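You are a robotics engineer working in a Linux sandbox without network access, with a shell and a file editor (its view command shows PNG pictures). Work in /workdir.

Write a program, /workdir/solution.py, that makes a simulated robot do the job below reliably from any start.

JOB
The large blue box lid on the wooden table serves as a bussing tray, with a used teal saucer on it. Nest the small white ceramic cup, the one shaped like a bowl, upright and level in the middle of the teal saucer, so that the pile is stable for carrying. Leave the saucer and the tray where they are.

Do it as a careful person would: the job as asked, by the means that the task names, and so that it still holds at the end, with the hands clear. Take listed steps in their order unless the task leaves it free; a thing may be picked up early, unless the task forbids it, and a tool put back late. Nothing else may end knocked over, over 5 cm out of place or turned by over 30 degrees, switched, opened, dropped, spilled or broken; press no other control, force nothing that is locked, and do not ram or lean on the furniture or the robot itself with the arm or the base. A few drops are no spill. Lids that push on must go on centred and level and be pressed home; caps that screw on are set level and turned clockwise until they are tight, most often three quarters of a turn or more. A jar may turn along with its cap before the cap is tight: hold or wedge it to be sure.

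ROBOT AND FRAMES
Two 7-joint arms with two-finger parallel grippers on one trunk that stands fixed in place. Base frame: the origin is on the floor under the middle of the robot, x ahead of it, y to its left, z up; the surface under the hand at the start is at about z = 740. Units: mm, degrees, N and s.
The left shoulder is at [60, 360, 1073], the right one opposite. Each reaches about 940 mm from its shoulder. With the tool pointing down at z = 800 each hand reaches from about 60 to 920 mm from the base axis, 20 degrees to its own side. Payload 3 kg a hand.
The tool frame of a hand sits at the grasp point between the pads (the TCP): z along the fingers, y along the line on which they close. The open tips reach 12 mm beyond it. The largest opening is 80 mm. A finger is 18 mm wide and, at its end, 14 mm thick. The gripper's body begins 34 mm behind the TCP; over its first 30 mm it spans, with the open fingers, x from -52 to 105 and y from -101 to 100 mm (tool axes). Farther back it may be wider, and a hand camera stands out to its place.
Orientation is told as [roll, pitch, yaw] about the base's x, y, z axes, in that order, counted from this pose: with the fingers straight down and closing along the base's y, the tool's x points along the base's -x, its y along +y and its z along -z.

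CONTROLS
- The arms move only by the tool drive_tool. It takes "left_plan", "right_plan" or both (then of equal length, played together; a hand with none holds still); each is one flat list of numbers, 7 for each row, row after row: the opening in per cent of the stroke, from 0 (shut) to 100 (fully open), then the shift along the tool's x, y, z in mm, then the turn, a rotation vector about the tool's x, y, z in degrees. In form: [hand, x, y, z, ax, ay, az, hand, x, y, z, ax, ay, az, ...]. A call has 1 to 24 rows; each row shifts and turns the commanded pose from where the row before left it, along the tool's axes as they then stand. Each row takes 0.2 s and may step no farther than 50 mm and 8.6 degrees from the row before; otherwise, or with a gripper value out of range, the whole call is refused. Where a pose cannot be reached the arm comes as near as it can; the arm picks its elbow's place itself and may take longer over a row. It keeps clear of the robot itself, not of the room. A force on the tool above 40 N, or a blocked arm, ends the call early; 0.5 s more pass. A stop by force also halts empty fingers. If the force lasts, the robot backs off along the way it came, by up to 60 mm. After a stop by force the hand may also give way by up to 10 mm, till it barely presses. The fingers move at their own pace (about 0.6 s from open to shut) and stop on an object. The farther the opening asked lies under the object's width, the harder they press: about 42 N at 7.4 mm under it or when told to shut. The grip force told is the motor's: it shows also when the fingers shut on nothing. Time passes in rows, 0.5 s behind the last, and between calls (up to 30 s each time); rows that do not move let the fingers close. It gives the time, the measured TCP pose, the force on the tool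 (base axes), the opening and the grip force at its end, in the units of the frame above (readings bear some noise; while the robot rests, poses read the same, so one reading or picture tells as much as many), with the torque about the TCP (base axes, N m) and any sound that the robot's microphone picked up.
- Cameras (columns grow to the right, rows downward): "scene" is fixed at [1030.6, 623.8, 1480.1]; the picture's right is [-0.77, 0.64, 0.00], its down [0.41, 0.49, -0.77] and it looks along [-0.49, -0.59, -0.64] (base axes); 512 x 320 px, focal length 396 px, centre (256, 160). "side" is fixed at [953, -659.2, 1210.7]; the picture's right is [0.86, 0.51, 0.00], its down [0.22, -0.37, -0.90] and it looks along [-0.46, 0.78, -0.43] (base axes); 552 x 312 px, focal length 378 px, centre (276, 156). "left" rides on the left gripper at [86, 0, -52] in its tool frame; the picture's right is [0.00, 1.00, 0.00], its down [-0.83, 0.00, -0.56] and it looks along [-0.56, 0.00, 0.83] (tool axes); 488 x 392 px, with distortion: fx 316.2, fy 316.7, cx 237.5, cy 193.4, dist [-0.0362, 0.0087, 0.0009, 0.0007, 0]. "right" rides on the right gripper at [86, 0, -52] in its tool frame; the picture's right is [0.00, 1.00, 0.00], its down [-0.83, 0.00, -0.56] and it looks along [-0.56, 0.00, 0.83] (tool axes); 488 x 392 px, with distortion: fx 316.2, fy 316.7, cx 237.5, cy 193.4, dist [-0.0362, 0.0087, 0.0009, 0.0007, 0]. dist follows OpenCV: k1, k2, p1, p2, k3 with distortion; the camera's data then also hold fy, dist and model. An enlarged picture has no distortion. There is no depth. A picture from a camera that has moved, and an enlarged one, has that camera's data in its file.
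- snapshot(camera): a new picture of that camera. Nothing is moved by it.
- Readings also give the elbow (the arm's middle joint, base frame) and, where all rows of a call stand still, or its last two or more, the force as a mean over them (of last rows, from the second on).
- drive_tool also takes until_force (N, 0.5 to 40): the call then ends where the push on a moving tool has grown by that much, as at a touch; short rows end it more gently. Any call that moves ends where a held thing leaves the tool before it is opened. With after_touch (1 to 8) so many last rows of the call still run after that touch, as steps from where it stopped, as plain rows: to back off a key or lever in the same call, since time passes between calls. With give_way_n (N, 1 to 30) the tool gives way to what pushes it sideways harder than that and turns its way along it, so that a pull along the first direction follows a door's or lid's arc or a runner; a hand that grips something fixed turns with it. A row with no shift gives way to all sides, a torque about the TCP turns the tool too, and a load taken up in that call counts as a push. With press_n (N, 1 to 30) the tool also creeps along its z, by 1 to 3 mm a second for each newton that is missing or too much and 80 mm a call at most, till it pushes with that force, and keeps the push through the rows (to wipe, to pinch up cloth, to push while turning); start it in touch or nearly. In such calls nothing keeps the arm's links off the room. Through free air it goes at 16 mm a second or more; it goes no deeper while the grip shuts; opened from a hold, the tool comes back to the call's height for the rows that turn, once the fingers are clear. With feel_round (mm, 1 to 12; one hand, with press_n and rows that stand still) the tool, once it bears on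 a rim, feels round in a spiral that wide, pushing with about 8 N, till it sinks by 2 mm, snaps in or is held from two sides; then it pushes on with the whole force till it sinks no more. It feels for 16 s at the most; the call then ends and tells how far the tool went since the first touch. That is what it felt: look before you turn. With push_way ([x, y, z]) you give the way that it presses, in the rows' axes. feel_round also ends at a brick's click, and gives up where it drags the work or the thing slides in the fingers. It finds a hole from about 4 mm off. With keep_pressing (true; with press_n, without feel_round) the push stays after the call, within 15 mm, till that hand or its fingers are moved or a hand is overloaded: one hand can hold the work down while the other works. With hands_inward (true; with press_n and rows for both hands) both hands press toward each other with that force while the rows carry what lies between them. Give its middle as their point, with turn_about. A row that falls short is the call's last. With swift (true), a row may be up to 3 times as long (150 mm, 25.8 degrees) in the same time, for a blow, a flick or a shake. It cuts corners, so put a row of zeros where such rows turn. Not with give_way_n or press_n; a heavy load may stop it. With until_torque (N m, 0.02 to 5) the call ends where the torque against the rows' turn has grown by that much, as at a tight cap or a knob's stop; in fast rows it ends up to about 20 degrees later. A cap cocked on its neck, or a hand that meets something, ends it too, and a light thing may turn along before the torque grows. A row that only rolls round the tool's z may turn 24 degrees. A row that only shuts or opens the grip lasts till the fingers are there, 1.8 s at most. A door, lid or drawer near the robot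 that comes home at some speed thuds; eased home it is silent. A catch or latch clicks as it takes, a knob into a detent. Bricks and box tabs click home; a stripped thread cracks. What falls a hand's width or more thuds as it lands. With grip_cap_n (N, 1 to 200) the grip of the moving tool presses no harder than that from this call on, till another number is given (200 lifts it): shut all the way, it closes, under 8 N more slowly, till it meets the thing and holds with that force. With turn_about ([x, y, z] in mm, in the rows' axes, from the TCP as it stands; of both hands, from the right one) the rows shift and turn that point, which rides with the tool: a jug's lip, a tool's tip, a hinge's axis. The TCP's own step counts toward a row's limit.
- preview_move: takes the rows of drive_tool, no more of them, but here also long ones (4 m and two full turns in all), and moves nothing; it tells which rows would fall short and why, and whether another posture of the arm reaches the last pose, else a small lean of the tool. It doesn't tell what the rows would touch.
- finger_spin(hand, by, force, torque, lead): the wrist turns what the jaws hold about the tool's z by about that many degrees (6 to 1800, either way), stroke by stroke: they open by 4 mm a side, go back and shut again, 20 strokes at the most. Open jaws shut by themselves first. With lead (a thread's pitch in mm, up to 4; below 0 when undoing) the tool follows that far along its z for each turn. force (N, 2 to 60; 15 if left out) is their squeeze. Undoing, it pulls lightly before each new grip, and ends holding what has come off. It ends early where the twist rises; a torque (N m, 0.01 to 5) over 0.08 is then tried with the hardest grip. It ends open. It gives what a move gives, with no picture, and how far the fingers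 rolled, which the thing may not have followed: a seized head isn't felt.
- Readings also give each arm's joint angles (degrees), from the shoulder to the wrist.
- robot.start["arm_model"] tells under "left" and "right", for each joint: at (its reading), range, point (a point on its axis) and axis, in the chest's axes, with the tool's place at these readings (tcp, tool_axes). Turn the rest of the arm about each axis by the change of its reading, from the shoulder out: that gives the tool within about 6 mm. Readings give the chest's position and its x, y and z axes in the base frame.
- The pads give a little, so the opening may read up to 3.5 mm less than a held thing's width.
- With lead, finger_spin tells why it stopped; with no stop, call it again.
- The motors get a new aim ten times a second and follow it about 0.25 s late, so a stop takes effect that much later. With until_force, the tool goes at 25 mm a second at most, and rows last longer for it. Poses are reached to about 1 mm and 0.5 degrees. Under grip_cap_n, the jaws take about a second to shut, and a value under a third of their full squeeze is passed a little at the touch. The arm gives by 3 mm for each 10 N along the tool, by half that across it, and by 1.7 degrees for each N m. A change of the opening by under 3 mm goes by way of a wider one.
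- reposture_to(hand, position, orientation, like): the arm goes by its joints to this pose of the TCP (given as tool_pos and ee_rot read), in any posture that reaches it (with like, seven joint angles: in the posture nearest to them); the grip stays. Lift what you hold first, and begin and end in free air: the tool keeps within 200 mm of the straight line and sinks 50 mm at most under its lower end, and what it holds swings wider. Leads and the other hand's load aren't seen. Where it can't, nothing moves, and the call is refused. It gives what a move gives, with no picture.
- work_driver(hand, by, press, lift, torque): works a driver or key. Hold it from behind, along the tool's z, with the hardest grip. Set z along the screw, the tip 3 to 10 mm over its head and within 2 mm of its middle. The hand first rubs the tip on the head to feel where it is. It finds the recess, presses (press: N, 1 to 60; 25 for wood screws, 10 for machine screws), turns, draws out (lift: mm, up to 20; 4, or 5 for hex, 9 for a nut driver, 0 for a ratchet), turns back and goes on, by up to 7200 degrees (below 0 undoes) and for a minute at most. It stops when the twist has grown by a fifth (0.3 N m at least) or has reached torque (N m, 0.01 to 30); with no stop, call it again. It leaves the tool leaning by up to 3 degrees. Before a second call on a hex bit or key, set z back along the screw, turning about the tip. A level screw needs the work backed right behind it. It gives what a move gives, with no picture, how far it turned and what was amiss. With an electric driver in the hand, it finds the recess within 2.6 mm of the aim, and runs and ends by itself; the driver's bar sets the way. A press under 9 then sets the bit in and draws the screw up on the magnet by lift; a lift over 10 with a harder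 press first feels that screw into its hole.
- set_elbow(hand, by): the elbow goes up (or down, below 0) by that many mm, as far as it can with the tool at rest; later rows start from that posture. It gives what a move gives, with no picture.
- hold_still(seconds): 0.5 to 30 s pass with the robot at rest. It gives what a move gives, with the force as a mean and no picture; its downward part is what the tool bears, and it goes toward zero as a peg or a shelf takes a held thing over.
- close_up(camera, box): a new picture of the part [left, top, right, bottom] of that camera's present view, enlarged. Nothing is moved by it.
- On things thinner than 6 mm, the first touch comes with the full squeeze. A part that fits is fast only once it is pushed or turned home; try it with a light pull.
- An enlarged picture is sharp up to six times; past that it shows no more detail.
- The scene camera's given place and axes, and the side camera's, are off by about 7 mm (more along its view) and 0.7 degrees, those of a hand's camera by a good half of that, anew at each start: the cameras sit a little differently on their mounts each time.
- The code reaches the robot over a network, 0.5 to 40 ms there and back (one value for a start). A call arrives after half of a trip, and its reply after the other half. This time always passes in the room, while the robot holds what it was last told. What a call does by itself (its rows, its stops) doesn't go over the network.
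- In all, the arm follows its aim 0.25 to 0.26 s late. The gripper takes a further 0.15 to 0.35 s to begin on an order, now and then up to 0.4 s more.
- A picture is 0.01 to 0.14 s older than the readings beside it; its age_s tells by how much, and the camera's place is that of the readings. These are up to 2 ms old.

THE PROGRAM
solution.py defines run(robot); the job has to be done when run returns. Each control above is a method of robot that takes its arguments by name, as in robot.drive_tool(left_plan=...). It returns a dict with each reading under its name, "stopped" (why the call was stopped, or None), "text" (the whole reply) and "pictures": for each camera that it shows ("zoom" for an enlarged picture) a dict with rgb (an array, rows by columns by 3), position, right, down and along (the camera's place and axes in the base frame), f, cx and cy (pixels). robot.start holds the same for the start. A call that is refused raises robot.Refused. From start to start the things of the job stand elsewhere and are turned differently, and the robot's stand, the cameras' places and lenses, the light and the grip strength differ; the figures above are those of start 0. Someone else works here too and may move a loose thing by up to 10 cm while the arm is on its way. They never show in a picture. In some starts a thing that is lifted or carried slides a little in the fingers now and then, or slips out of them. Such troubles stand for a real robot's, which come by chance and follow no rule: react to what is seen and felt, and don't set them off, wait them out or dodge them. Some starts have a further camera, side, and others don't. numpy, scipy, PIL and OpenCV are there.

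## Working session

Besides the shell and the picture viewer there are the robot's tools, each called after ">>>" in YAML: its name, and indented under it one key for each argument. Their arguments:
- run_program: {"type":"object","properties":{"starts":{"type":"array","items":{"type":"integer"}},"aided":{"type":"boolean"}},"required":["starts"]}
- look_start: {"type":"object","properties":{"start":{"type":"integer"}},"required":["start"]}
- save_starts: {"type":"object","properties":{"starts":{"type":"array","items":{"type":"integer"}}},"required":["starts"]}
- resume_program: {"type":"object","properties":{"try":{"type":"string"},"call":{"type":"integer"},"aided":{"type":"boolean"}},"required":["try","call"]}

Start 0 reads:
t: 0.0
left_tool_pos: [624.9, 305.4, 1066.4]
left_ee_rot: [0.0, 0.0, 0.0]
left_ft_force: [-0.6, 0.8, 0.3]
left_wrist_torque: [0.01, 0.02, -0.01]
left_width: 80.0
left_grip_force: 0.1
left_joint angles: [5.5, 3.6, 0.0, 114.7, 0.0, 61.7, 5.5]
left_elbow: [163.6, 349.1, 1383.2]
right_tool_pos: [635.5, -182.0, 1118.5]
right_ee_rot: [0.0, 0.0, 0.0]
right_ft_force: [-0.4, 1.0, 0.2]
right_wrist_torque: [0.0, -0.02, 0.02]
right_width: 80.2
right_grip_force: 0.0
right_joint angles: [12.2, 7.9, 5.3, 101.5, -0.8, 70.7, 17.7]
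right_elbow: [179.7, -323.4, 1375.3]
chest position: [0.1, 0.0, 1073.0]
chest axes: [[1.0, 0.0, 0.0], [0.0, 1.0, 0.0], [0.0, 0.0, 1.0]]
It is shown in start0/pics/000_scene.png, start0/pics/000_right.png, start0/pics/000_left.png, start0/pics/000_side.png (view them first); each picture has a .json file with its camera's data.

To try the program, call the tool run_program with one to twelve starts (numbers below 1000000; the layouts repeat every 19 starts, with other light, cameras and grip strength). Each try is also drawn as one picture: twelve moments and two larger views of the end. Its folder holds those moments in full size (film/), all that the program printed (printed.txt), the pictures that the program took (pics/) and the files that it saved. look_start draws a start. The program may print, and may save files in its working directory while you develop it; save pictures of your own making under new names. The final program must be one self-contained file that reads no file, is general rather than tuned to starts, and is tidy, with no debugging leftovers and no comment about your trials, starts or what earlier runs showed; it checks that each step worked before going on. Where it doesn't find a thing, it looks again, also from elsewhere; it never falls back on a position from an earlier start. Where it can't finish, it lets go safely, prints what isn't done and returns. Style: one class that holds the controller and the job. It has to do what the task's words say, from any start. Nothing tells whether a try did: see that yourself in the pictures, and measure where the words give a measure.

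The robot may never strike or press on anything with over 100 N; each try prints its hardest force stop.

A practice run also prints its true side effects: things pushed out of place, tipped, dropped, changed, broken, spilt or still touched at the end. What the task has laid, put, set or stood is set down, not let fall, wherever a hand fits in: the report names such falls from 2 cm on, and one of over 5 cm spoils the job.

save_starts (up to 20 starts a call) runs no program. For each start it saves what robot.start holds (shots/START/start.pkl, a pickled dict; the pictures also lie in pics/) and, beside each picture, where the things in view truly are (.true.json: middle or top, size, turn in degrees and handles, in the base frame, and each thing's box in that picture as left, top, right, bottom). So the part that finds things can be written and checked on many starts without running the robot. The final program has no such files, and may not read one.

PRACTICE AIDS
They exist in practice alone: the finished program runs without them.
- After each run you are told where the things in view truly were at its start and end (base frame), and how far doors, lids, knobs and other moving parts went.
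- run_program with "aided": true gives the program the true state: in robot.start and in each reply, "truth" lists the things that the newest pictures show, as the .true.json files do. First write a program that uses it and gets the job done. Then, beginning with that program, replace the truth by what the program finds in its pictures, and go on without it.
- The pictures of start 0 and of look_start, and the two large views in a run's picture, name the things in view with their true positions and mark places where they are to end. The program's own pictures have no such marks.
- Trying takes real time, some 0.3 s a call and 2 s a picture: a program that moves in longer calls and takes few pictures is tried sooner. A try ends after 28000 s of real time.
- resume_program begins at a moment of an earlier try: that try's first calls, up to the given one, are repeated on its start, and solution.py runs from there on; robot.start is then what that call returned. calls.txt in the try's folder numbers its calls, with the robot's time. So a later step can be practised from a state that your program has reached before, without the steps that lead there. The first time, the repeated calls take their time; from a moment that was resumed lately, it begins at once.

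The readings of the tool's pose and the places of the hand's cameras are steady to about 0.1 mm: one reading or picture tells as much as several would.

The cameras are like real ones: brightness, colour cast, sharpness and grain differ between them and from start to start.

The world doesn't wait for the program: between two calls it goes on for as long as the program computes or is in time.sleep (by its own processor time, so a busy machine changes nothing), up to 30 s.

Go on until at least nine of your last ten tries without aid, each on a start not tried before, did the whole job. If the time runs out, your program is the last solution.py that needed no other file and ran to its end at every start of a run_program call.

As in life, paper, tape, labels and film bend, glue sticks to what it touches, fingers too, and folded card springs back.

```bash
cd /workdir; ls -laR . | head -60; cat start0/pics/*.json; python -V; nproc
```

```text
.:
total 16
drwxr-xr-x  4 agent agent 4096 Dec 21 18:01 .
drwxr-xr-x 22 root  root  4096 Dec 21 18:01 ..
drwxr-xr-x  2 agent agent 4096 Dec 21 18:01 pics
drwxr-xr-x  3 agent agent 4096 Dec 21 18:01 start0

./pics:
total 8
drwxr-xr-x 2 agent agent 4096 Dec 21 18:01 .
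drwxr-xr-x 4 agent agent 4096 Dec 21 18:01 ..

./start0:
total 12
drwxr-xr-x 3 agent agent 4096 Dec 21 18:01 .
drwxr-xr-x 4 agent agent 4096 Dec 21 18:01 ..
drwxr-xr-x 2 agent agent 4096 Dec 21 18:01 pics

./start0/pics:
total 1012
drwxr-xr-x 2 agent agent   4096 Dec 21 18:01 .
drwxr-xr-x 3 agent agent   4096 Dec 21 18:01 ..
-rw-r--r-- 1 agent agent    270 Jan  1  1970 000_left.json
-rw-r--r-- 1 agent agent 258467 Jan  1  1970 000_left.png
-rw-r--r-- 1 agent agent    271 Jan  1  1970 000_right.json
-rw-r--r-- 1 agent agent 233204 Jan  1  1970 000_right.png
-rw-r--r-- 1 agent agent    197 Jan  1  1970 000_scene.json
-rw-r--r-- 1 agent agent 256228 Jan  1  1970 000_scene.png
-rw-r--r-- 1 agent agent    196 Jan  1  1970 000_side.json
-rw-r--r-- 1 agent agent 254638 Jan  1  1970 000_side.png
{"position": [538.3, 304.2, 1117.3], "right": [-0.0006, 1.0, 0.0008], "down": [0.8274, 0.0001, 0.5617], "along": [0.5617, 0.001, -0.8274], "f": 316.2, "cx": 237.5, "cy": 193.4, "fy": 316.7, "dist": [-0.0362, 0.0087, 0.0009, 0.0007, 0], "model": "radial", "age_s": 0.019}{"position": [548.7, -182.1, 1171.1], "right": [-0.0007, 1.0, 0.0007], "down": [0.8272, 0.0002, 0.5619], "along": [0.5619, 0.001, -0.8272], "f": 316.2, "cx": 237.5, "cy": 193.4, "fy": 316.7, "dist": [-0.0362, 0.0087, 0.0009, 0.0007, 0], "model": "radial", "age_s": 0.038}{"position": [1030.6, 623.8, 1480.1], "right": [-0.7656, 0.6433, 0.0], "down": [0.4116, 0.4899, -0.7685], "along": [-0.4943, -0.5884, -0.6399], "f": 396.1, "cx": 256.0, "cy": 160.0, "age_s": 0.066}{"position": [953.0, -659.2, 1210.7], "right": [0.8626, 0.5059, 0.0], "down": [0.2168, -0.3696, -0.9036], "along": [-0.4571, 0.7794, -0.4284], "f": 377.7, "cx": 276.0, "cy": 156.0, "age_s": 0.081}Python 3.13.15
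2
```

View /workdir/start0/pics/000_scene.png

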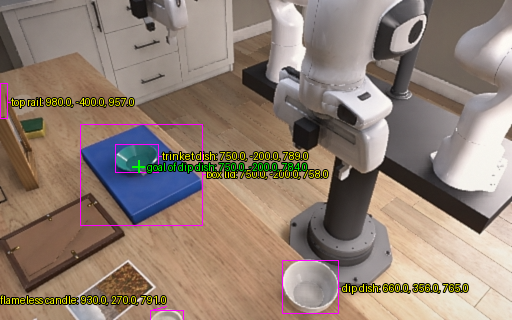

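View /workdir/start0/pics/000_right.png

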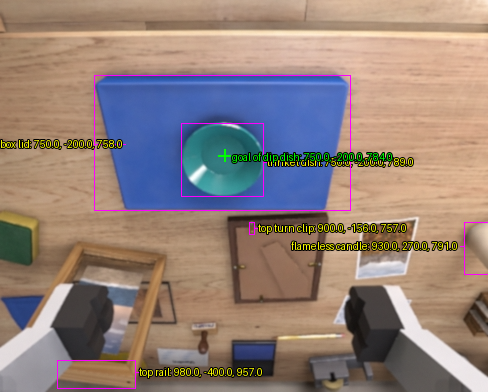

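View /workdir/start0/pics/000_left.png

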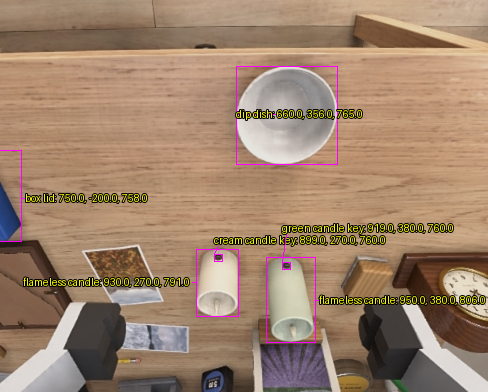

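View /workdir/start0/pics/000_side.png

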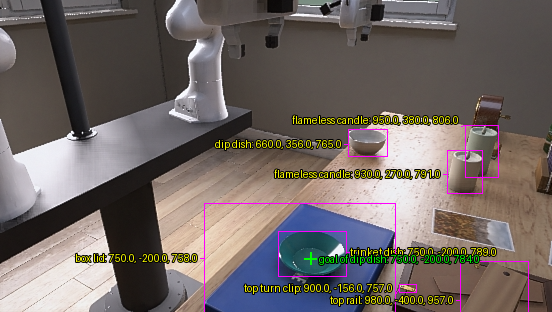

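>>> save_starts:
  starts: [0,1,2,3,4,5,6,7,8,9,10,11,12,13,14,15,16,17,18]

```text
shots/0: start.pkl, pics/000_scene.true.json, pics/000_right.true.json, pics/000_left.true.json, pics/000_side.true.json
shots/1: start.pkl, pics/000_scene.true.json, pics/000_right.true.json, pics/000_left.true.json, pics/000_side.true.json
shots/2: start.pkl, pics/000_scene.true.json, pics/000_right.true.json, pics/000_left.true.json, pics/000_side.true.json
shots/3: start.pkl, pics/000_scene.true.json, pics/000_right.true.json, pics/000_left.true.json, pics/000_side.true.json
shots/4: start.pkl, pics/000_scene.true.json, pics/000_right.true.json, pics/000_left.true.json, pics/000_side.true.json
shots/5: start.pkl, pics/000_scene.true.json, pics/000_right.true.json, pics/000_left.true.json, pics/000_side.true.json
shots/6: start.pkl, pics/000_scene.true.json, pics/000_right.true.json, pics/000_left.true.json, pics/000_side.true.json
shots/7: start.pkl, pics/000_scene.true.json, pics/000_right.true.json, pics/000_left.true.json, pics/000_side.true.json
shots/8: start.pkl, pics/000_scene.true.json, pics/000_right.true.json, pics/000_left.true.json, pics/000_side.true.json
shots/9: start.pkl, pics/000_scene.true.json, pics/000_right.true.json, pics/000_left.true.json, pics/000_side.true.json
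shots/10: start.pkl, pics/000_scene.true.json, pics/000_right.true.json, pics/000_left.true.json, pics/000_side.true.json
shots/11: start.pkl, pics/000_scene.true.json, pics/000_right.true.json, pics/000_left.true.json, pics/000_side.true.json
shots/12: start.pkl, pics/000_scene.true.json, pics/000_right.true.json, pics/000_left.true.json, pics/000_side.true.json
shots/13: start.pkl, pics/000_scene.true.json, pics/000_right.true.json, pics/000_left.true.json, pics/000_side.true.json
shots/14: start.pkl, pics/000_scene.true.json, pics/000_right.true.json, pics/000_left.true.json, pics/000_side.true.json
shots/15: start.pkl, pics/000_scene.true.json, pics/000_right.true.json, pics/000_left.true.json, pics/000_side.true.json
shots/16: start.pkl, pics/000_scene.true.json, pics/000_right.true.json, pics/000_left.true.json, pics/000_side.true.json
shots/17: start.pkl, pics/000_scene.true.json, pics/000_right.true.json, pics/000_left.true.json, pics/000_side.true.json
shots/18: start.pkl, pics/000_scene.true.json, pics/000_right.true.json, pics/000_left.true.json, pics/000_side.true.json
```

```bash
cd /workdir; ls shots/0 shots/0/pics; cat shots/0/pics/000_scene.true.json; echo; cat shots/0/pics/000_left.true.json; echo; python -c "
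import pickle,numpy as np
s=pickle.load(open('shots/0/start.pkl','rb'))
for k,v in s.items():
    if k=='pictures':
        for c,p in v.items(): print(c,{a:(b if a!='rgb' else b.shape) for a,b in p.items()})
    else: print(k,repr(v))
"
```

```text
shots/0:
pics
start.pkl

shots/0/pics:
000_left.json
000_left.png
000_left.true.json
000_right.json
000_right.png
000_right.true.json
000_scene.json
000_scene.png
000_scene.true.json
000_side.json
000_side.png
000_side.true.json
{"time_s": 0.0, "things": [{"name": "dip dish", "centre": [660.0, 356.0, 765.0], "size": [110.0, 107.0, 50.0], "yaw": -140.0, "tilt": 0, "foot_top_z": [740.0, 790.0], "box": [282, 260, 338, 313]}, {"name": "trinket dish", "centre": [750.0, -200.0, 789.0], "size": [110.0, 107.0, 27.0], "yaw": -90.0, "tilt": 0, "foot_top_z": [775.0, 802.0], "box": [115, 144, 158, 172]}, {"name": "box lid", "centre": [750.0, -200.0, 758.0], "size": [319.0, 199.0, 36.0], "yaw": -90.0, "tilt": 0, "foot_top_z": [740.0, 776.0], "box": [80, 124, 202, 225]}, {"name": "cream candle key", "centre": [899.0, 270.0, 760.0], "handles": [[898.0, 270.0, 760.0]], "moves": "slides", "axis": [1.0, 0.0, 0.0], "now": -0.0, "shut_open": [0.0, 2.0]}, {"name": "flameless candle", "centre": [930.0, 270.0, 791.0], "size": [62.0, 62.0, 102.0], "yaw": -90.0, "tilt": 0, "foot_top_z": [740.0, 842.0], "box": [150, 310, 183, 320]}, {"name": "flameless candle", "centre": [950.0, 380.0, 806.0], "size": [62.0, 62.0, 132.0], "yaw": -90.0, "tilt": 0, "foot_top_z": [740.0, 872.0]}, {"name": "green candle key", "centre": [919.0, 380.0, 760.0], "handles": [[918.0, 380.0, 760.0]], "moves": "slides", "axis": [1.0, 0.0, 0.0], "now": -0.0, "shut_open": [0.0, 2.0]}, {"name": "top rail", "centre": [980.0, -400.0, 957.0], "size": [166.0, 31.0, 21.0], "yaw": 78.0,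 "tilt": 0, "foot_top_z": [947.0, 968.0], "box": [0, 83, 7, 118]}, {"name": "top turn clip", "centre": [900.0, -156.0, 757.0], "handles": [[907.0, -155.0, 757.0]], "moves": "turns", "axis": [0.0, 0.0, 1.0], "pivot": [892.0, -156.0, 756.0], "now": 0.0, "shut_open": [0.0, 90.0]}]}
{"time_s": 0.0, "things": [{"name": "dip dish", "centre": [660.0, 356.0, 765.0], "size": [110.0, 107.0, 50.0], "yaw": -140.0, "tilt": 0, "foot_top_z": [740.0, 790.0], "box": [236, 66, 337, 164]}, {"name": "trinket dish", "centre": [750.0, -200.0, 789.0], "size": [110.0, 107.0, 27.0], "yaw": -90.0, "tilt": 0, "foot_top_z": [775.0, 802.0]}, {"name": "box lid", "centre": [750.0, -200.0, 758.0], "size": [319.0, 199.0, 36.0], "yaw": -90.0, "tilt": 0, "foot_top_z": [740.0, 776.0], "box": [-16, 150, 21, 241]}, {"name": "cream candle key", "centre": [899.0, 270.0, 760.0], "handles": [[898.0, 270.0, 760.0]], "moves": "slides", "axis": [1.0, 0.0, 0.0], "now": -0.0, "shut_open": [0.0, 2.0], "box": [214, 254, 222, 261]}, {"name": "flameless candle", "centre": [930.0, 270.0, 791.0], "size": [62.0, 62.0, 102.0], "yaw": -90.0, "tilt": 0, "foot_top_z": [740.0, 842.0], "box": [196, 249, 238, 316]}, {"name": "flameless candle", "centre": [950.0, 380.0, 806.0], "size": [62.0, 62.0, 132.0], "yaw": -90.0, "tilt": 0, "foot_top_z": [740.0, 872.0], "box": [266, 257, 315, 342]}, {"name": "green candle key", "centre": [919.0, 380.0, 760.0], "handles": [[918.0, 380.0, 760.0]], "moves": "slides", "axis": [1.0, 0.0, 0.0], "now": -0.0, "shut_open": [0.0, 2.0], "box": [282, 262, 290, 269]}, {"name": "top rail", "centre": [980.0, -400.0, 957.0], "size": [166.0, 31.0, 21.0], "yaw": 78.0, "tilt": 0, "foot_top_z": [947.0, 968.0]}, {"name": "top turn clip", "centre": [900.0, -156.0, 757.0], "handles": [[907.0, -155.0, 757.0]], "moves":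 "turns", "axis": [0.0, 0.0, 1.0], "pivot": [892.0, -156.0, 756.0], "now": 0.0, "shut_open": [0.0, 90.0]}]}
stopped None
text 't: 0.0\nleft_tool_pos: [624.9, 305.4, 1066.4]\nleft_ee_rot: [0.0, 0.0, 0.0]\nleft_ft_force: [-0.6, 0.8, 0.3]\nleft_wrist_torque: [0.01, 0.02, -0.01]\nleft_width: 80.0\nleft_grip_force: 0.1\nleft_joint angles: [5.5, 3.6, 0.0, 114.7, 0.0, 61.7, 5.5]\nleft_elbow: [163.6, 349.1, 1383.2]\nright_tool_pos: [635.5, -182.0, 1118.5]\nright_ee_rot: [0.0, 0.0, 0.0]\nright_ft_force: [-0.4, 1.0, 0.2]\nright_wrist_torque: [0.0, -0.02, 0.02]\nright_width: 80.2\nright_grip_force: 0.0\nright_joint angles: [12.2, 7.9, 5.3, 101.5, -0.8, 70.7, 17.7]\nright_elbow: [179.7, -323.4, 1375.3]\nchest position: [0.1, 0.0, 1073.0]\nchest axes: [[1.0, 0.0, 0.0], [0.0, 1.0, 0.0], [0.0, 0.0, 1.0]]'
t 0.0
left_tool_pos [624.9, 305.4, 1066.4]
left_ee_rot [0.0, 0.0, 0.0]
left_ft_force [-0.6, 0.8, 0.3]
left_wrist_torque [0.01, 0.02, -0.01]
left_width 80.0
left_grip_force 0.1
left_joint angles [5.5, 3.6, 0.0, 114.7, 0.0, 61.7, 5.5]
left_elbow [163.6, 349.1, 1383.2]
right_tool_pos [635.5, -182.0, 1118.5]
right_ee_rot [0.0, 0.0, 0.0]
right_ft_force [-0.4, 1.0, 0.2]
right_wrist_torque [0.0, -0.02, 0.02]
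right_width 80.2
right_grip_force 0.0
right_joint angles [12.2, 7.9, 5.3, 101.5, -0.8, 70.7, 17.7]
right_elbow [179.7, -323.4, 1375.3]
chest position [0.1, 0.0, 1073.0]
chest axes [[1.0, 0.0, 0.0], [0.0, 1.0, 0.0], [0.0, 0.0, 1.0]]
scene {'position': array([1030.6,  623.8, 1480.1]), 'right': array([-0.7656,  0.6433,  0.    ]), 'down': array([ 0.4116,  0.4899, -0.7685]), 'along': array([-0.4943, -0.5884, -0.6399]), 'f': 396.1, 'cx': 256.0, 'cy': 160.0, 'age_s': 0.066, 'rgb': (320, 512, 3)}
right {'position': array([ 548.7, -182.1, 1171.1]), 'right': array([-7.e-04,  1.e+00,  7.e-04]), 'down': array([8.272e-01, 2.000e-04, 5.619e-01]), 'along': array([ 0.5619,  0.001 , -0.8272]), 'f': 316.2, 'cx': 237.5, 'cy': 193.4, 'fy': 316.7, 'dist': array([-0.0362,  0.0087,  0.0009,  0.0007,  0.    ]), 'model': 'radial', 'age_s': 0.038, 'rgb': (392, 488, 3)}
left {'position': array([ 538.3,  304.2, 1117.3]), 'right': array([-6.e-04,  1.e+00,  8.e-04]), 'down': array([8.274e-01, 1.000e-04, 5.617e-01]), 'along': array([ 0.5617,  0.001 , -0.8274]), 'f': 316.2, 'cx': 237.5, 'cy': 193.4, 'fy': 316.7, 'dist': array([-0.0362,  0.0087,  0.0009,  0.0007,  0.    ]), 'model': 'radial', 'age_s': 0.019, 'rgb': (392, 488, 3)}
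side {'position': array([ 953. , -659.2, 1210.7]), 'right': array([0.8626, 0.5059, 0.    ]), 'down': array([ 0.2168, -0.3696, -0.9036]), 'along': array([-0.4571,  0.7794, -0.4284]), 'f': 377.7, 'cx': 276.0, 'cy': 156.0, 'age_s': 0.081, 'rgb': (312, 552, 3)}
arm_model {'left': {'at': [5.55, 3.63, -0.04, 114.72, 0.0, 61.65, 5.51], 'range': [[-164.0, 164.0], [-99.0, 99.0], [-164.0, 164.0], [6.0, 174.0], [-164.0, 164.0], [-33.0, 179.0], [-209.0, 119.0]], 'point': [[60.0, 360.0, 0.0], [60.0, 360.0, 0.0], [79.9, 358.1, 315.4], [161.9, 350.2, 310.1], [537.3, 314.0, 200.4], [537.3, 314.0, 200.4], [624.8, 305.5, 93.4]], 'axis': [[0.0, 0.0, -1.0], [0.0967, 0.9953, 0.0], [-0.0631, 0.0061, -0.998], [0.096, 0.9954, 0.0], [-0.876, 0.0845, 0.4749], [0.096, 0.9954, 0.0], [0.0001, -0.0001, 1.0]], 'slides': [False, False, False, False, False, False, False], 'tcp': [624.8, 305.5, -6.6], 'tool_axes': [[-1.0, 0.0001, 0.0001], [0.0001, 1.0, 0.0001], [-0.0001, 0.0001, -1.0]]}, 'right': {'at': [12.22, 7.87, 5.29, 101.47, -0.76, 70.69, 17.71], 'range': [[-164.0, 164.0], [-99.0, 99.0], [-164.0, 164.0], [6.0, 174.0], [-164.0, 164.0], [-33.0, 179.0], [-209.0, 119.0]], 'point': [[60.0, -360.0, 0.0], [60.0, -360.0, 0.0], [102.3, -350.8, 313.0], [180.2, -326.2, 301.8], [551.7, -208.7, 252.7], [551.7, -208.7, 252.7], [635.6, -181.9, 145.7]], 'axis': [[0.0, 0.0, 1.0], [-0.2116, 0.9773, 0.0], [0.1338, 0.029, 0.9906], [-0.3001, 0.9538, 0.0126], [0.899, 0.2872, -0.3306], [-0.3043, 0.9526, 0.0], [0.0001, 0.0001, -1.0]], 'slides': [False, False, False, False, False, False, False], 'tcp': [635.6, -181.9, 45.7], 'tool_axes': [[-1.0, 0.0, -0.0001], [0.0, 1.0, 0.0001], [0.0001, 0.0001, -1.0]]}}
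```

```bash
cd /workdir; cat > tab.py <<'E'
import json,glob,pickle,sys
for i in range(19):
    s=pickle.load(open(f'shots/{i}/start.pkl','rb'))
    T={}
    vis={}
    for f in glob.glob(f'shots/{i}/pics/*.true.json'):
        for t in json.load(open(f))['things']:
            T[t['name']+str(t['centre'])]=t
            if 'box' in t: vis.setdefault(t['name'],[]).append(f.split('_')[-1].split('.')[0])
    print(i,'L',s['left_tool_pos'],s['left_ee_rot'],'R',s['right_tool_pos'],s['right_ee_rot'],s['chest position'],list(s['pictures']), s['pictures']['scene']['position'])
    for t in T.values():
        if 'size' in t: print('    ',t['name'],t['centre'],t['size'],t['yaw'],t['tilt'],t['foot_top_z'],vis.get(t['name']))
E
python tab.py
cat > mont.py <<'E'
import pickle,numpy as np,cv2
from PIL import Image
for g,rng in enumerate([range(0,5),range(5,10),range(10,15),range(15,19)]):
    rows=[]
    for i in rng:
        s=pickle.load(open(f'shots/{i}/start.pkl','rb'))
        r=[]
        for c in ['scene','right','left','side']:
            im=np.zeros((392,500,3),np.uint8)
            if c in s['pictures']:
                a=s['pictures'][c]['rgb']; 
                if a.shape[1]>500: a=cv2.resize(a,(500,int(a.shape[0]*500/a.shape[1])))
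                im[:a.shape[0],:a.shape[1]]=a[:392]
            r.append(im)
        r=np.hstack(r); cv2.putText(r,str(i),(5,380),0,1,(255,255,0),2); rows.append(r)
    Image.fromarray(np.vstack(rows)).save(f'/tmp/m{g}.png')
E
python mont.py
```

```text
0 L [624.9, 305.4, 1066.4] [0.0, 0.0, 0.0] R [635.5, -182.0, 1118.5] [0.0, 0.0, 0.0] [0.1, 0.0, 1073.0] ['scene', 'right', 'left', 'side'] [1030.6  623.8 1480.1]
     dip dish [660.0, 356.0, 765.0] [110.0, 107.0, 50.0] -140.0 0 [740.0, 790.0] ['side', 'scene', 'left']
     trinket dish [750.0, -200.0, 789.0] [110.0, 107.0, 27.0] -90.0 0 [775.0, 802.0] ['side', 'scene', 'right']
     box lid [750.0, -200.0, 758.0] [319.0, 199.0, 36.0] -90.0 0 [740.0, 776.0] ['side', 'scene', 'right', 'left']
     flameless candle [930.0, 270.0, 791.0] [62.0, 62.0, 102.0] -90.0 0 [740.0, 842.0] ['side', 'side', 'scene', 'right', 'left', 'left']
     flameless candle [950.0, 380.0, 806.0] [62.0, 62.0, 132.0] -90.0 0 [740.0, 872.0] ['side', 'side', 'scene', 'right', 'left', 'left']
     top rail [980.0, -400.0, 957.0] [166.0, 31.0, 21.0] 78.0 0 [947.0, 968.0] ['side', 'scene', 'right']
1 L [614.6, 262.0, 1057.4] [0.0, 0.0, 0.0] R [564.5, -263.0, 1061.5] [0.0, 0.0, 0.0] [0.1, -0.2, 1073.0] ['scene', 'right', 'left', 'side'] [1165.3  364.6 1401.7]
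     dip dish [760.0, 120.0, 765.0] [110.0, 107.0, 50.0] 108.0 0 [740.0, 790.0] ['side', 'scene', 'right', 'left']
     trinket dish [750.0, -200.0, 789.0] [110.0, 107.0, 27.0] -90.0 0 [775.0, 802.0] ['side', 'scene', 'right']
     box lid [750.0, -200.0, 758.0] [319.0, 199.0, 36.0] -90.0 0 [740.0, 776.0] ['side', 'scene', 'right', 'left']
     flameless candle [930.0, 270.0, 791.0] [62.0, 62.0, 102.0] -90.0 0 [740.0, 842.0] ['side', 'side', 'left', 'left']
     flameless candle [950.0, 380.0, 806.0] [62.0, 62.0, 132.0] -90.0 0 [740.0, 872.0] ['side', 'side', 'left', 'left']
     top rail [980.0, -400.0, 957.0] [166.0, 31.0, 21.0] 78.0 0 [947.0, 968.0] ['side']
2 L [561.0, 326.9, 1043.7] [0.0, 0.0, 0.0] R [591.5, -185.7, 1020.2] [0.0, 0.0, 0.0] [0.2, 0.0, 1073.0] ['scene', 'right', 'left', 'side'] [1212.4  232.1 1548.1]
     dip dish [827.0, 325.0, 765.0] [110.0, 107.0, 50.0] -93.0 0 [740.0, 790.0] ['side', 'scene', 'left']
     trinket dish [750.0, -200.0, 789.0] [110.0, 107.0, 27.0] -90.0 0 [775.0, 802.0] ['side', 'scene', 'right']
     box lid [750.0, -200.0, 758.0] [319.0, 199.0, 36.0] -90.0 0 [740.0, 776.0] ['side', 'scene', 'right', 'left']
     top rail [980.0, -400.0, 957.0] [166.0, 31.0, 21.0] 78.0 0 [947.0, 968.0] ['side']
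3 L [573.5, 330.8, 1054.1] [0.0, 0.0, 0.0] R [618.7, -154.6, 1031.7] [0.0, 0.0, 0.0] [-0.0, 0.1, 1072.9] ['scene', 'right', 'left', 'side'] [1110.5 -840.6 1581.3]
     dip dish [763.0, 349.0, 765.0] [110.0, 107.0, 50.0] -167.0 0 [740.0, 790.0] ['side', 'scene', 'left']
     trinket dish [800.0, -200.0, 789.0] [110.0, 107.0, 27.0] -90.0 0 [775.0, 802.0] ['side', 'scene', 'right']
     box lid [800.0, -200.0, 758.0] [319.0, 199.0, 36.0] -90.0 0 [740.0, 776.0] ['side', 'scene', 'right', 'left']
4 L [601.3, 340.8, 1043.9] [0.0, 0.0, 0.0] R [637.3, -176.4, 1023.0] [0.0, 0.0, 0.0] [0.0, 0.0, 1072.8] ['scene', 'right', 'left', 'side'] [ 974.3 -343.6 1509.7]
     dip dish [725.0, 263.0, 765.0] [110.0, 107.0, 50.0] -53.0 0 [740.0, 790.0] ['side', 'scene', 'left']
     trinket dish [700.0, -150.0, 789.0] [110.0, 107.0, 27.0] -90.0 0 [775.0, 802.0] ['side', 'scene', 'right']
     box lid [700.0, -150.0, 758.0] [319.0, 199.0, 36.0] -90.0 0 [740.0, 776.0] ['side', 'scene', 'right', 'left']
     top rail [930.0, -350.0, 957.0] [166.0, 31.0, 21.0] 78.0 0 [947.0, 968.0] ['side']
     glazed beach photo [930.0, -350.0, 853.0] [142.0, 4.0, 203.0] 78.0 0 [751.0, 954.0] ['side', 'right']
     flameless candle [880.0, 320.0, 791.0] [62.0, 62.0, 102.0] -90.0 0 [740.0, 842.0] ['side', 'side', 'scene', 'scene', 'left', 'left']
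     floating frame [930.0, -350.0, 854.0] [167.0, 31.0, 228.0] 78.0 0 [740.0, 968.0] ['side', 'right']
     flameless candle [900.0, 430.0, 806.0] [62.0, 62.0, 132.0] -90.0 0 [740.0, 872.0] ['side', 'side', 'scene', 'scene', 'left', 'left']
     forest picture [945.0, -56.0, 753.0] [144.0, 4.0, 194.0] -87.0 90 [751.0, 755.0] ['side', 'scene', 'right', 'left']
     walnut frame [944.0, -56.0, 748.0] [172.0, 16.0, 222.0] -87.0 90 [740.0, 756.0] ['side', 'scene', 'right', 'left']
5 L [466.1, 236.6, 1062.0] [0.0, 0.0, 0.0] R [522.1, -182.7, 1064.2] [0.0, 0.0, 0.0] [-0.1, -0.0, 1073.1] ['scene', 'right', 'left', 'side'] [1175.9 -234.3 1567. ]
     dip dish [771.0, 374.0, 765.0] [110.0, 107.0, 50.0] 126.0 0 [740.0, 790.0] ['side', 'scene', 'left']
     trinket dish [800.0, -200.0, 789.0] [110.0, 107.0, 27.0] -90.0 0 [775.0, 802.0] ['side', 'scene', 'right', 'left']
     box lid [800.0, -200.0, 758.0] [319.0, 199.0, 36.0] -90.0 0 [740.0, 776.0] ['side', 'scene', 'right', 'left']
6 L [663.4, 127.3, 1116.7] [0.0, 0.0, 0.0] R [469.1, -260.0, 1054.2] [0.0, 0.0, 0.0] [0.2, 0.1, 1073.1] ['scene', 'right', 'left', 'side'] [1040.2  405.8 1392.1]
     dip dish [844.0, 27.0, 765.0] [110.0, 107.0, 50.0] -161.0 0 [740.0, 790.0] ['side', 'scene', 'right', 'left']
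     trinket dish [800.0, -250.0, 789.0] [110.0, 107.0, 27.0] -90.0 0 [775.0, 802.0] ['side', 'scene', 'right', 'left']
     box lid [800.0, -250.0, 758.0] [319.0, 199.0, 36.0] -90.0 0 [740.0, 776.0] ['side', 'scene', 'right', 'left']
7 L [642.2, 271.6, 1111.3] [0.0, 0.0, 0.0] R [451.2, -253.1, 1081.4] [0.0, 0.0, 0.0] [0.1, -0.1, 1073.0] ['scene', 'right', 'left', 'side'] [1128.  -131.1 1577.3]
     dip dish [732.0, 146.0, 765.0] [110.0, 107.0, 50.0] -132.0 0 [740.0, 790.0] ['side', 'scene', 'right', 'left']
     trinket dish [750.0, -250.0, 789.0] [110.0, 107.0, 27.0] -90.0 0 [775.0, 802.0] ['side', 'scene', 'right']
     box lid [750.0, -250.0, 758.0] [319.0, 199.0, 36.0] -90.0 0 [740.0, 776.0] ['side', 'scene', 'right', 'left']
     flameless candle [930.0, 220.0, 791.0] [62.0, 62.0, 102.0] -90.0 0 [740.0, 842.0] ['scene', 'scene', 'right', 'left', 'left']
     flameless candle [950.0, 330.0, 806.0] [62.0, 62.0, 132.0] -90.0 0 [740.0, 872.0] ['scene', 'scene', 'right', 'left', 'left']
8 L [630.9, 172.4, 1087.6] [0.0, 0.0, 0.0] R [609.5, -315.6, 1061.7] [0.0, 0.0, 0.0] [-0.0, 0.1, 1073.1] ['scene', 'right', 'left', 'side'] [1160.1 -240.  1413.2]
     dip dish [738.0, 61.0, 765.0] [110.0, 107.0, 50.0] -143.0 0 [740.0, 790.0] ['side', 'scene', 'right', 'left']
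     trinket dish [700.0, -200.0, 789.0] [110.0, 107.0, 27.0] -90.0 0 [775.0, 802.0] ['side', 'scene', 'right']
     box lid [700.0, -200.0, 758.0] [319.0, 199.0, 36.0] -90.0 0 [740.0, 776.0] ['side', 'scene', 'right', 'left']
     top rail [930.0, -400.0, 957.0] [166.0, 31.0, 21.0] 78.0 0 [947.0, 968.0] ['side', 'right']
     glazed beach photo [930.0, -400.0, 853.0] [142.0, 4.0, 203.0] 78.0 0 [751.0, 954.0] ['side', 'right']
     floating frame [930.0, -400.0, 854.0] [167.0, 31.0, 228.0] 78.0 0 [740.0, 968.0] ['side', 'right']
     flameless candle [880.0, 270.0, 791.0] [62.0, 62.0, 102.0] -90.0 0 [740.0, 842.0] ['side', 'side', 'scene', 'left', 'left']
     flameless candle [900.0, 380.0, 806.0] [62.0, 62.0, 132.0] -90.0 0 [740.0, 872.0] ['side', 'side', 'scene', 'left', 'left']
9 L [512.2, 272.4, 1048.1] [0.0, 0.0, 0.0] R [588.1, -236.3, 1015.4] [0.0, 0.0, 0.0] [0.2, 0.0, 1073.0] ['scene', 'right', 'left', 'side'] [ 905.7 1052.1 1586.2]
     dip dish [755.0, 333.0, 765.0] [110.0, 107.0, 50.0] -163.0 0 [740.0, 790.0] ['side', 'scene', 'left']
     trinket dish [800.0, -200.0, 789.0] [110.0, 107.0, 27.0] -90.0 0 [775.0, 802.0] ['side', 'scene', 'right']
     box lid [800.0, -200.0, 758.0] [319.0, 199.0, 36.0] -90.0 0 [740.0, 776.0] ['side', 'scene', 'right', 'left']
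10 L [557.1, 261.0, 1078.6] [0.0, 0.0, 0.0] R [591.8, -226.3, 1051.9] [0.0, 0.0, 0.0] [0.1, 0.1, 1073.0] ['scene', 'right', 'left', 'side'] [1228.7  -33.6 1481.9]
     dip dish [675.0, 196.0, 765.0] [110.0, 107.0, 50.0] -88.0 0 [740.0, 790.0] ['side', 'scene', 'left']
     trinket dish [750.0, -250.0, 789.0] [110.0, 107.0, 27.0] -90.0 0 [775.0, 802.0] ['side', 'scene', 'right']
     box lid [750.0, -250.0, 758.0] [319.0, 199.0, 36.0] -90.0 0 [740.0, 776.0] ['side', 'scene', 'right', 'left']
11 L [511.1, 234.4, 1115.8] [0.0, 0.0, 0.0] R [501.6, -142.2, 1112.8] [0.0, 0.0, 0.0] [-0.0, 0.1, 1072.9] ['scene', 'right', 'left', 'side'] [1212.2   16.6 1439.5]
     dip dish [596.0, 262.0, 765.0] [110.0, 107.0, 50.0] -175.0 0 [740.0, 790.0] ['side', 'scene', 'left']
     trinket dish [700.0, -200.0, 789.0] [110.0, 107.0, 27.0] -90.0 0 [775.0, 802.0] ['side', 'scene', 'right', 'left']
     box lid [700.0, -200.0, 758.0] [319.0, 199.0, 36.0] -90.0 0 [740.0, 776.0] ['side', 'scene', 'right', 'left']
12 L [552.4, 300.6, 1053.3] [0.0, 0.0, 0.0] R [598.5, -150.3, 1054.8] [0.0, 0.0, 0.0] [-0.1, -0.0, 1073.1] ['scene', 'right', 'left', 'side'] [1143.8 -160.5 1499.9]
     dip dish [648.0, 376.0, 765.0] [110.0, 107.0, 50.0] 84.0 0 [740.0, 790.0] ['side', 'scene', 'left']
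     trinket dish [700.0, -150.0, 789.0] [110.0, 107.0, 27.0] -90.0 0 [775.0, 802.0] ['side', 'scene', 'right']
     box lid [700.0, -150.0, 758.0] [319.0, 199.0, 36.0] -90.0 0 [740.0, 776.0] ['side', 'scene', 'right', 'left']
     flameless candle [880.0, 320.0, 791.0] [62.0, 62.0, 102.0] -90.0 0 [740.0, 842.0] ['side', 'scene', 'left']
     glazed beach photo [930.0, -350.0, 853.0] [142.0, 4.0, 203.0] 78.0 0 [751.0, 954.0] ['side', 'right']
     floating frame [930.0, -350.0, 854.0] [167.0, 31.0, 228.0] 78.0 0 [740.0, 968.0] ['side', 'right']
13 L [532.0, 233.5, 1110.8] [0.0, 0.0, 0.0] R [616.7, -251.9, 1071.9] [0.0, 0.0, 0.0] [-0.0, 0.1, 1072.9] ['scene', 'right', 'left', 'side'] [ 855.5  725.2 1459.6]
     dip dish [850.0, 343.0, 765.0] [110.0, 107.0, 50.0] -130.0 0 [740.0, 790.0] ['side', 'scene', 'left']
     trinket dish [800.0, -200.0, 789.0] [110.0, 107.0, 27.0] -90.0 0 [775.0, 802.0] ['side', 'scene', 'right', 'left']
     box lid [800.0, -200.0, 758.0] [319.0, 199.0, 36.0] -90.0 0 [740.0, 776.0] ['side', 'scene', 'right', 'left']
14 L [488.5, 251.1, 1042.4] [0.0, 0.0, 0.0] R [610.8, -289.8, 1066.5] [0.0, 0.0, 0.0] [-0.1, 0.1, 1073.0] ['scene', 'right', 'left', 'side'] [1001.9  558.8 1820.3]
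     dip dish [674.0, 201.0, 765.0] [110.0, 107.0, 50.0] -79.0 0 [740.0, 790.0] ['side', 'scene', 'left']
     trinket dish [700.0, -200.0, 789.0] [110.0, 107.0, 27.0] -90.0 0 [775.0, 802.0] ['side', 'scene', 'right']
     box lid [700.0, -200.0, 758.0] [319.0, 199.0, 36.0] -90.0 0 [740.0, 776.0] ['side', 'scene', 'right', 'left']
     top rail [930.0, -400.0, 957.0] [166.0, 31.0, 21.0] 78.0 0 [947.0, 968.0] ['side', 'scene', 'right']
     glazed beach photo [930.0, -400.0, 853.0] [142.0, 4.0, 203.0] 78.0 0 [751.0, 954.0] ['side', 'scene', 'right']
     floating frame [930.0, -400.0, 854.0] [167.0, 31.0, 228.0] 78.0 0 [740.0, 968.0] ['side', 'scene', 'right']
15 L [571.7, 166.5, 1048.1] [0.0, 0.0, 0.0] R [557.8, -296.0, 1076.7] [0.0, 0.0, 0.0] [0.1, 0.0, 1073.0] ['scene', 'right', 'left', 'side'] [ 836.1  485.4 1423.9]
     dip dish [620.0, 83.0, 765.0] [110.0, 107.0, 50.0] 126.0 0 [740.0, 790.0] ['side', 'scene', 'left']
     trinket dish [700.0, -250.0, 789.0] [110.0, 107.0, 27.0] -90.0 0 [775.0, 802.0] ['side', 'scene', 'right']
     box lid [700.0, -250.0, 758.0] [319.0, 199.0, 36.0] -90.0 0 [740.0, 776.0] ['side', 'scene', 'right', 'left']
     flameless candle [880.0, 220.0, 791.0] [62.0, 62.0, 102.0] -90.0 0 [740.0, 842.0] ['side', 'side', 'left', 'left']
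     top rail [930.0, -450.0, 957.0] [166.0, 31.0, 21.0] 78.0 0 [947.0, 968.0] ['side', 'scene']
     flameless candle [900.0, 330.0, 806.0] [62.0, 62.0, 132.0] -90.0 0 [740.0, 872.0] ['side', 'side', 'left', 'left']
16 L [569.3, 130.8, 1069.1] [0.0, 0.0, 0.0] R [443.2, -272.8, 1041.0] [0.0, 0.0, 0.0] [0.1, -0.3, 1073.0] ['scene', 'right', 'left', 'side'] [ 936.9 -578.2 1476.4]
     dip dish [730.0, 76.0, 765.0] [110.0, 107.0, 50.0] 100.0 0 [740.0, 790.0] ['side', 'scene', 'right', 'left']
     trinket dish [800.0, -250.0, 789.0] [110.0, 107.0, 27.0] -90.0 0 [775.0, 802.0] ['side', 'scene', 'right', 'left']
17 L [517.5, 339.0, 1069.6] [0.0, 0.0, 0.0] R [496.5, -171.3, 1068.8] [0.0, 0.0, 0.0] [-0.0, -0.1, 1073.1] ['scene', 'right', 'left', 'side'] [1214.1  465.9 1507.8]
     dip dish [785.0, 367.0, 765.0] [110.0, 107.0, 50.0] -32.0 0 [740.0, 790.0] ['side', 'scene', 'left']
     trinket dish [800.0, -200.0, 789.0] [110.0, 107.0, 27.0] -90.0 0 [775.0, 802.0] ['side', 'scene', 'right']
     box lid [800.0, -200.0, 758.0] [319.0, 199.0, 36.0] -90.0 0 [740.0, 776.0] ['side', 'scene', 'right', 'left']
18 L [540.7, 401.5, 1038.6] [0.0, 0.0, 0.0] R [405.3, -65.1, 1091.3] [0.0, 0.0, 0.0] [0.1, 0.0, 1073.0] ['scene', 'right', 'left', 'side'] [1020.6 -132.6 1627.8]
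     dip dish [691.0, 418.0, 765.0] [110.0, 107.0, 50.0] -7.0 0 [740.0, 790.0] ['side', 'scene', 'right', 'left']
     trinket dish [700.0, -150.0, 789.0] [110.0, 107.0, 27.0] -90.0 0 [775.0, 802.0] ['side', 'scene', 'right']
     flameless candle [880.0, 320.0, 791.0] [62.0, 62.0, 102.0] -90.0 0 [740.0, 842.0] ['side', 'side', 'scene', 'scene', 'right', 'right', 'left', 'left']
     flameless candle [900.0, 430.0, 806.0] [62.0, 62.0, 132.0] -90.0 0 [740.0, 872.0] ['side', 'side', 'scene', 'scene', 'right', 'right', 'left', 'left']
     box lid [700.0, -150.0, 758.0] [319.0, 199.0, 36.0] -90.0 0 [740.0, 776.0] ['side', 'scene', 'right', 'left']
```

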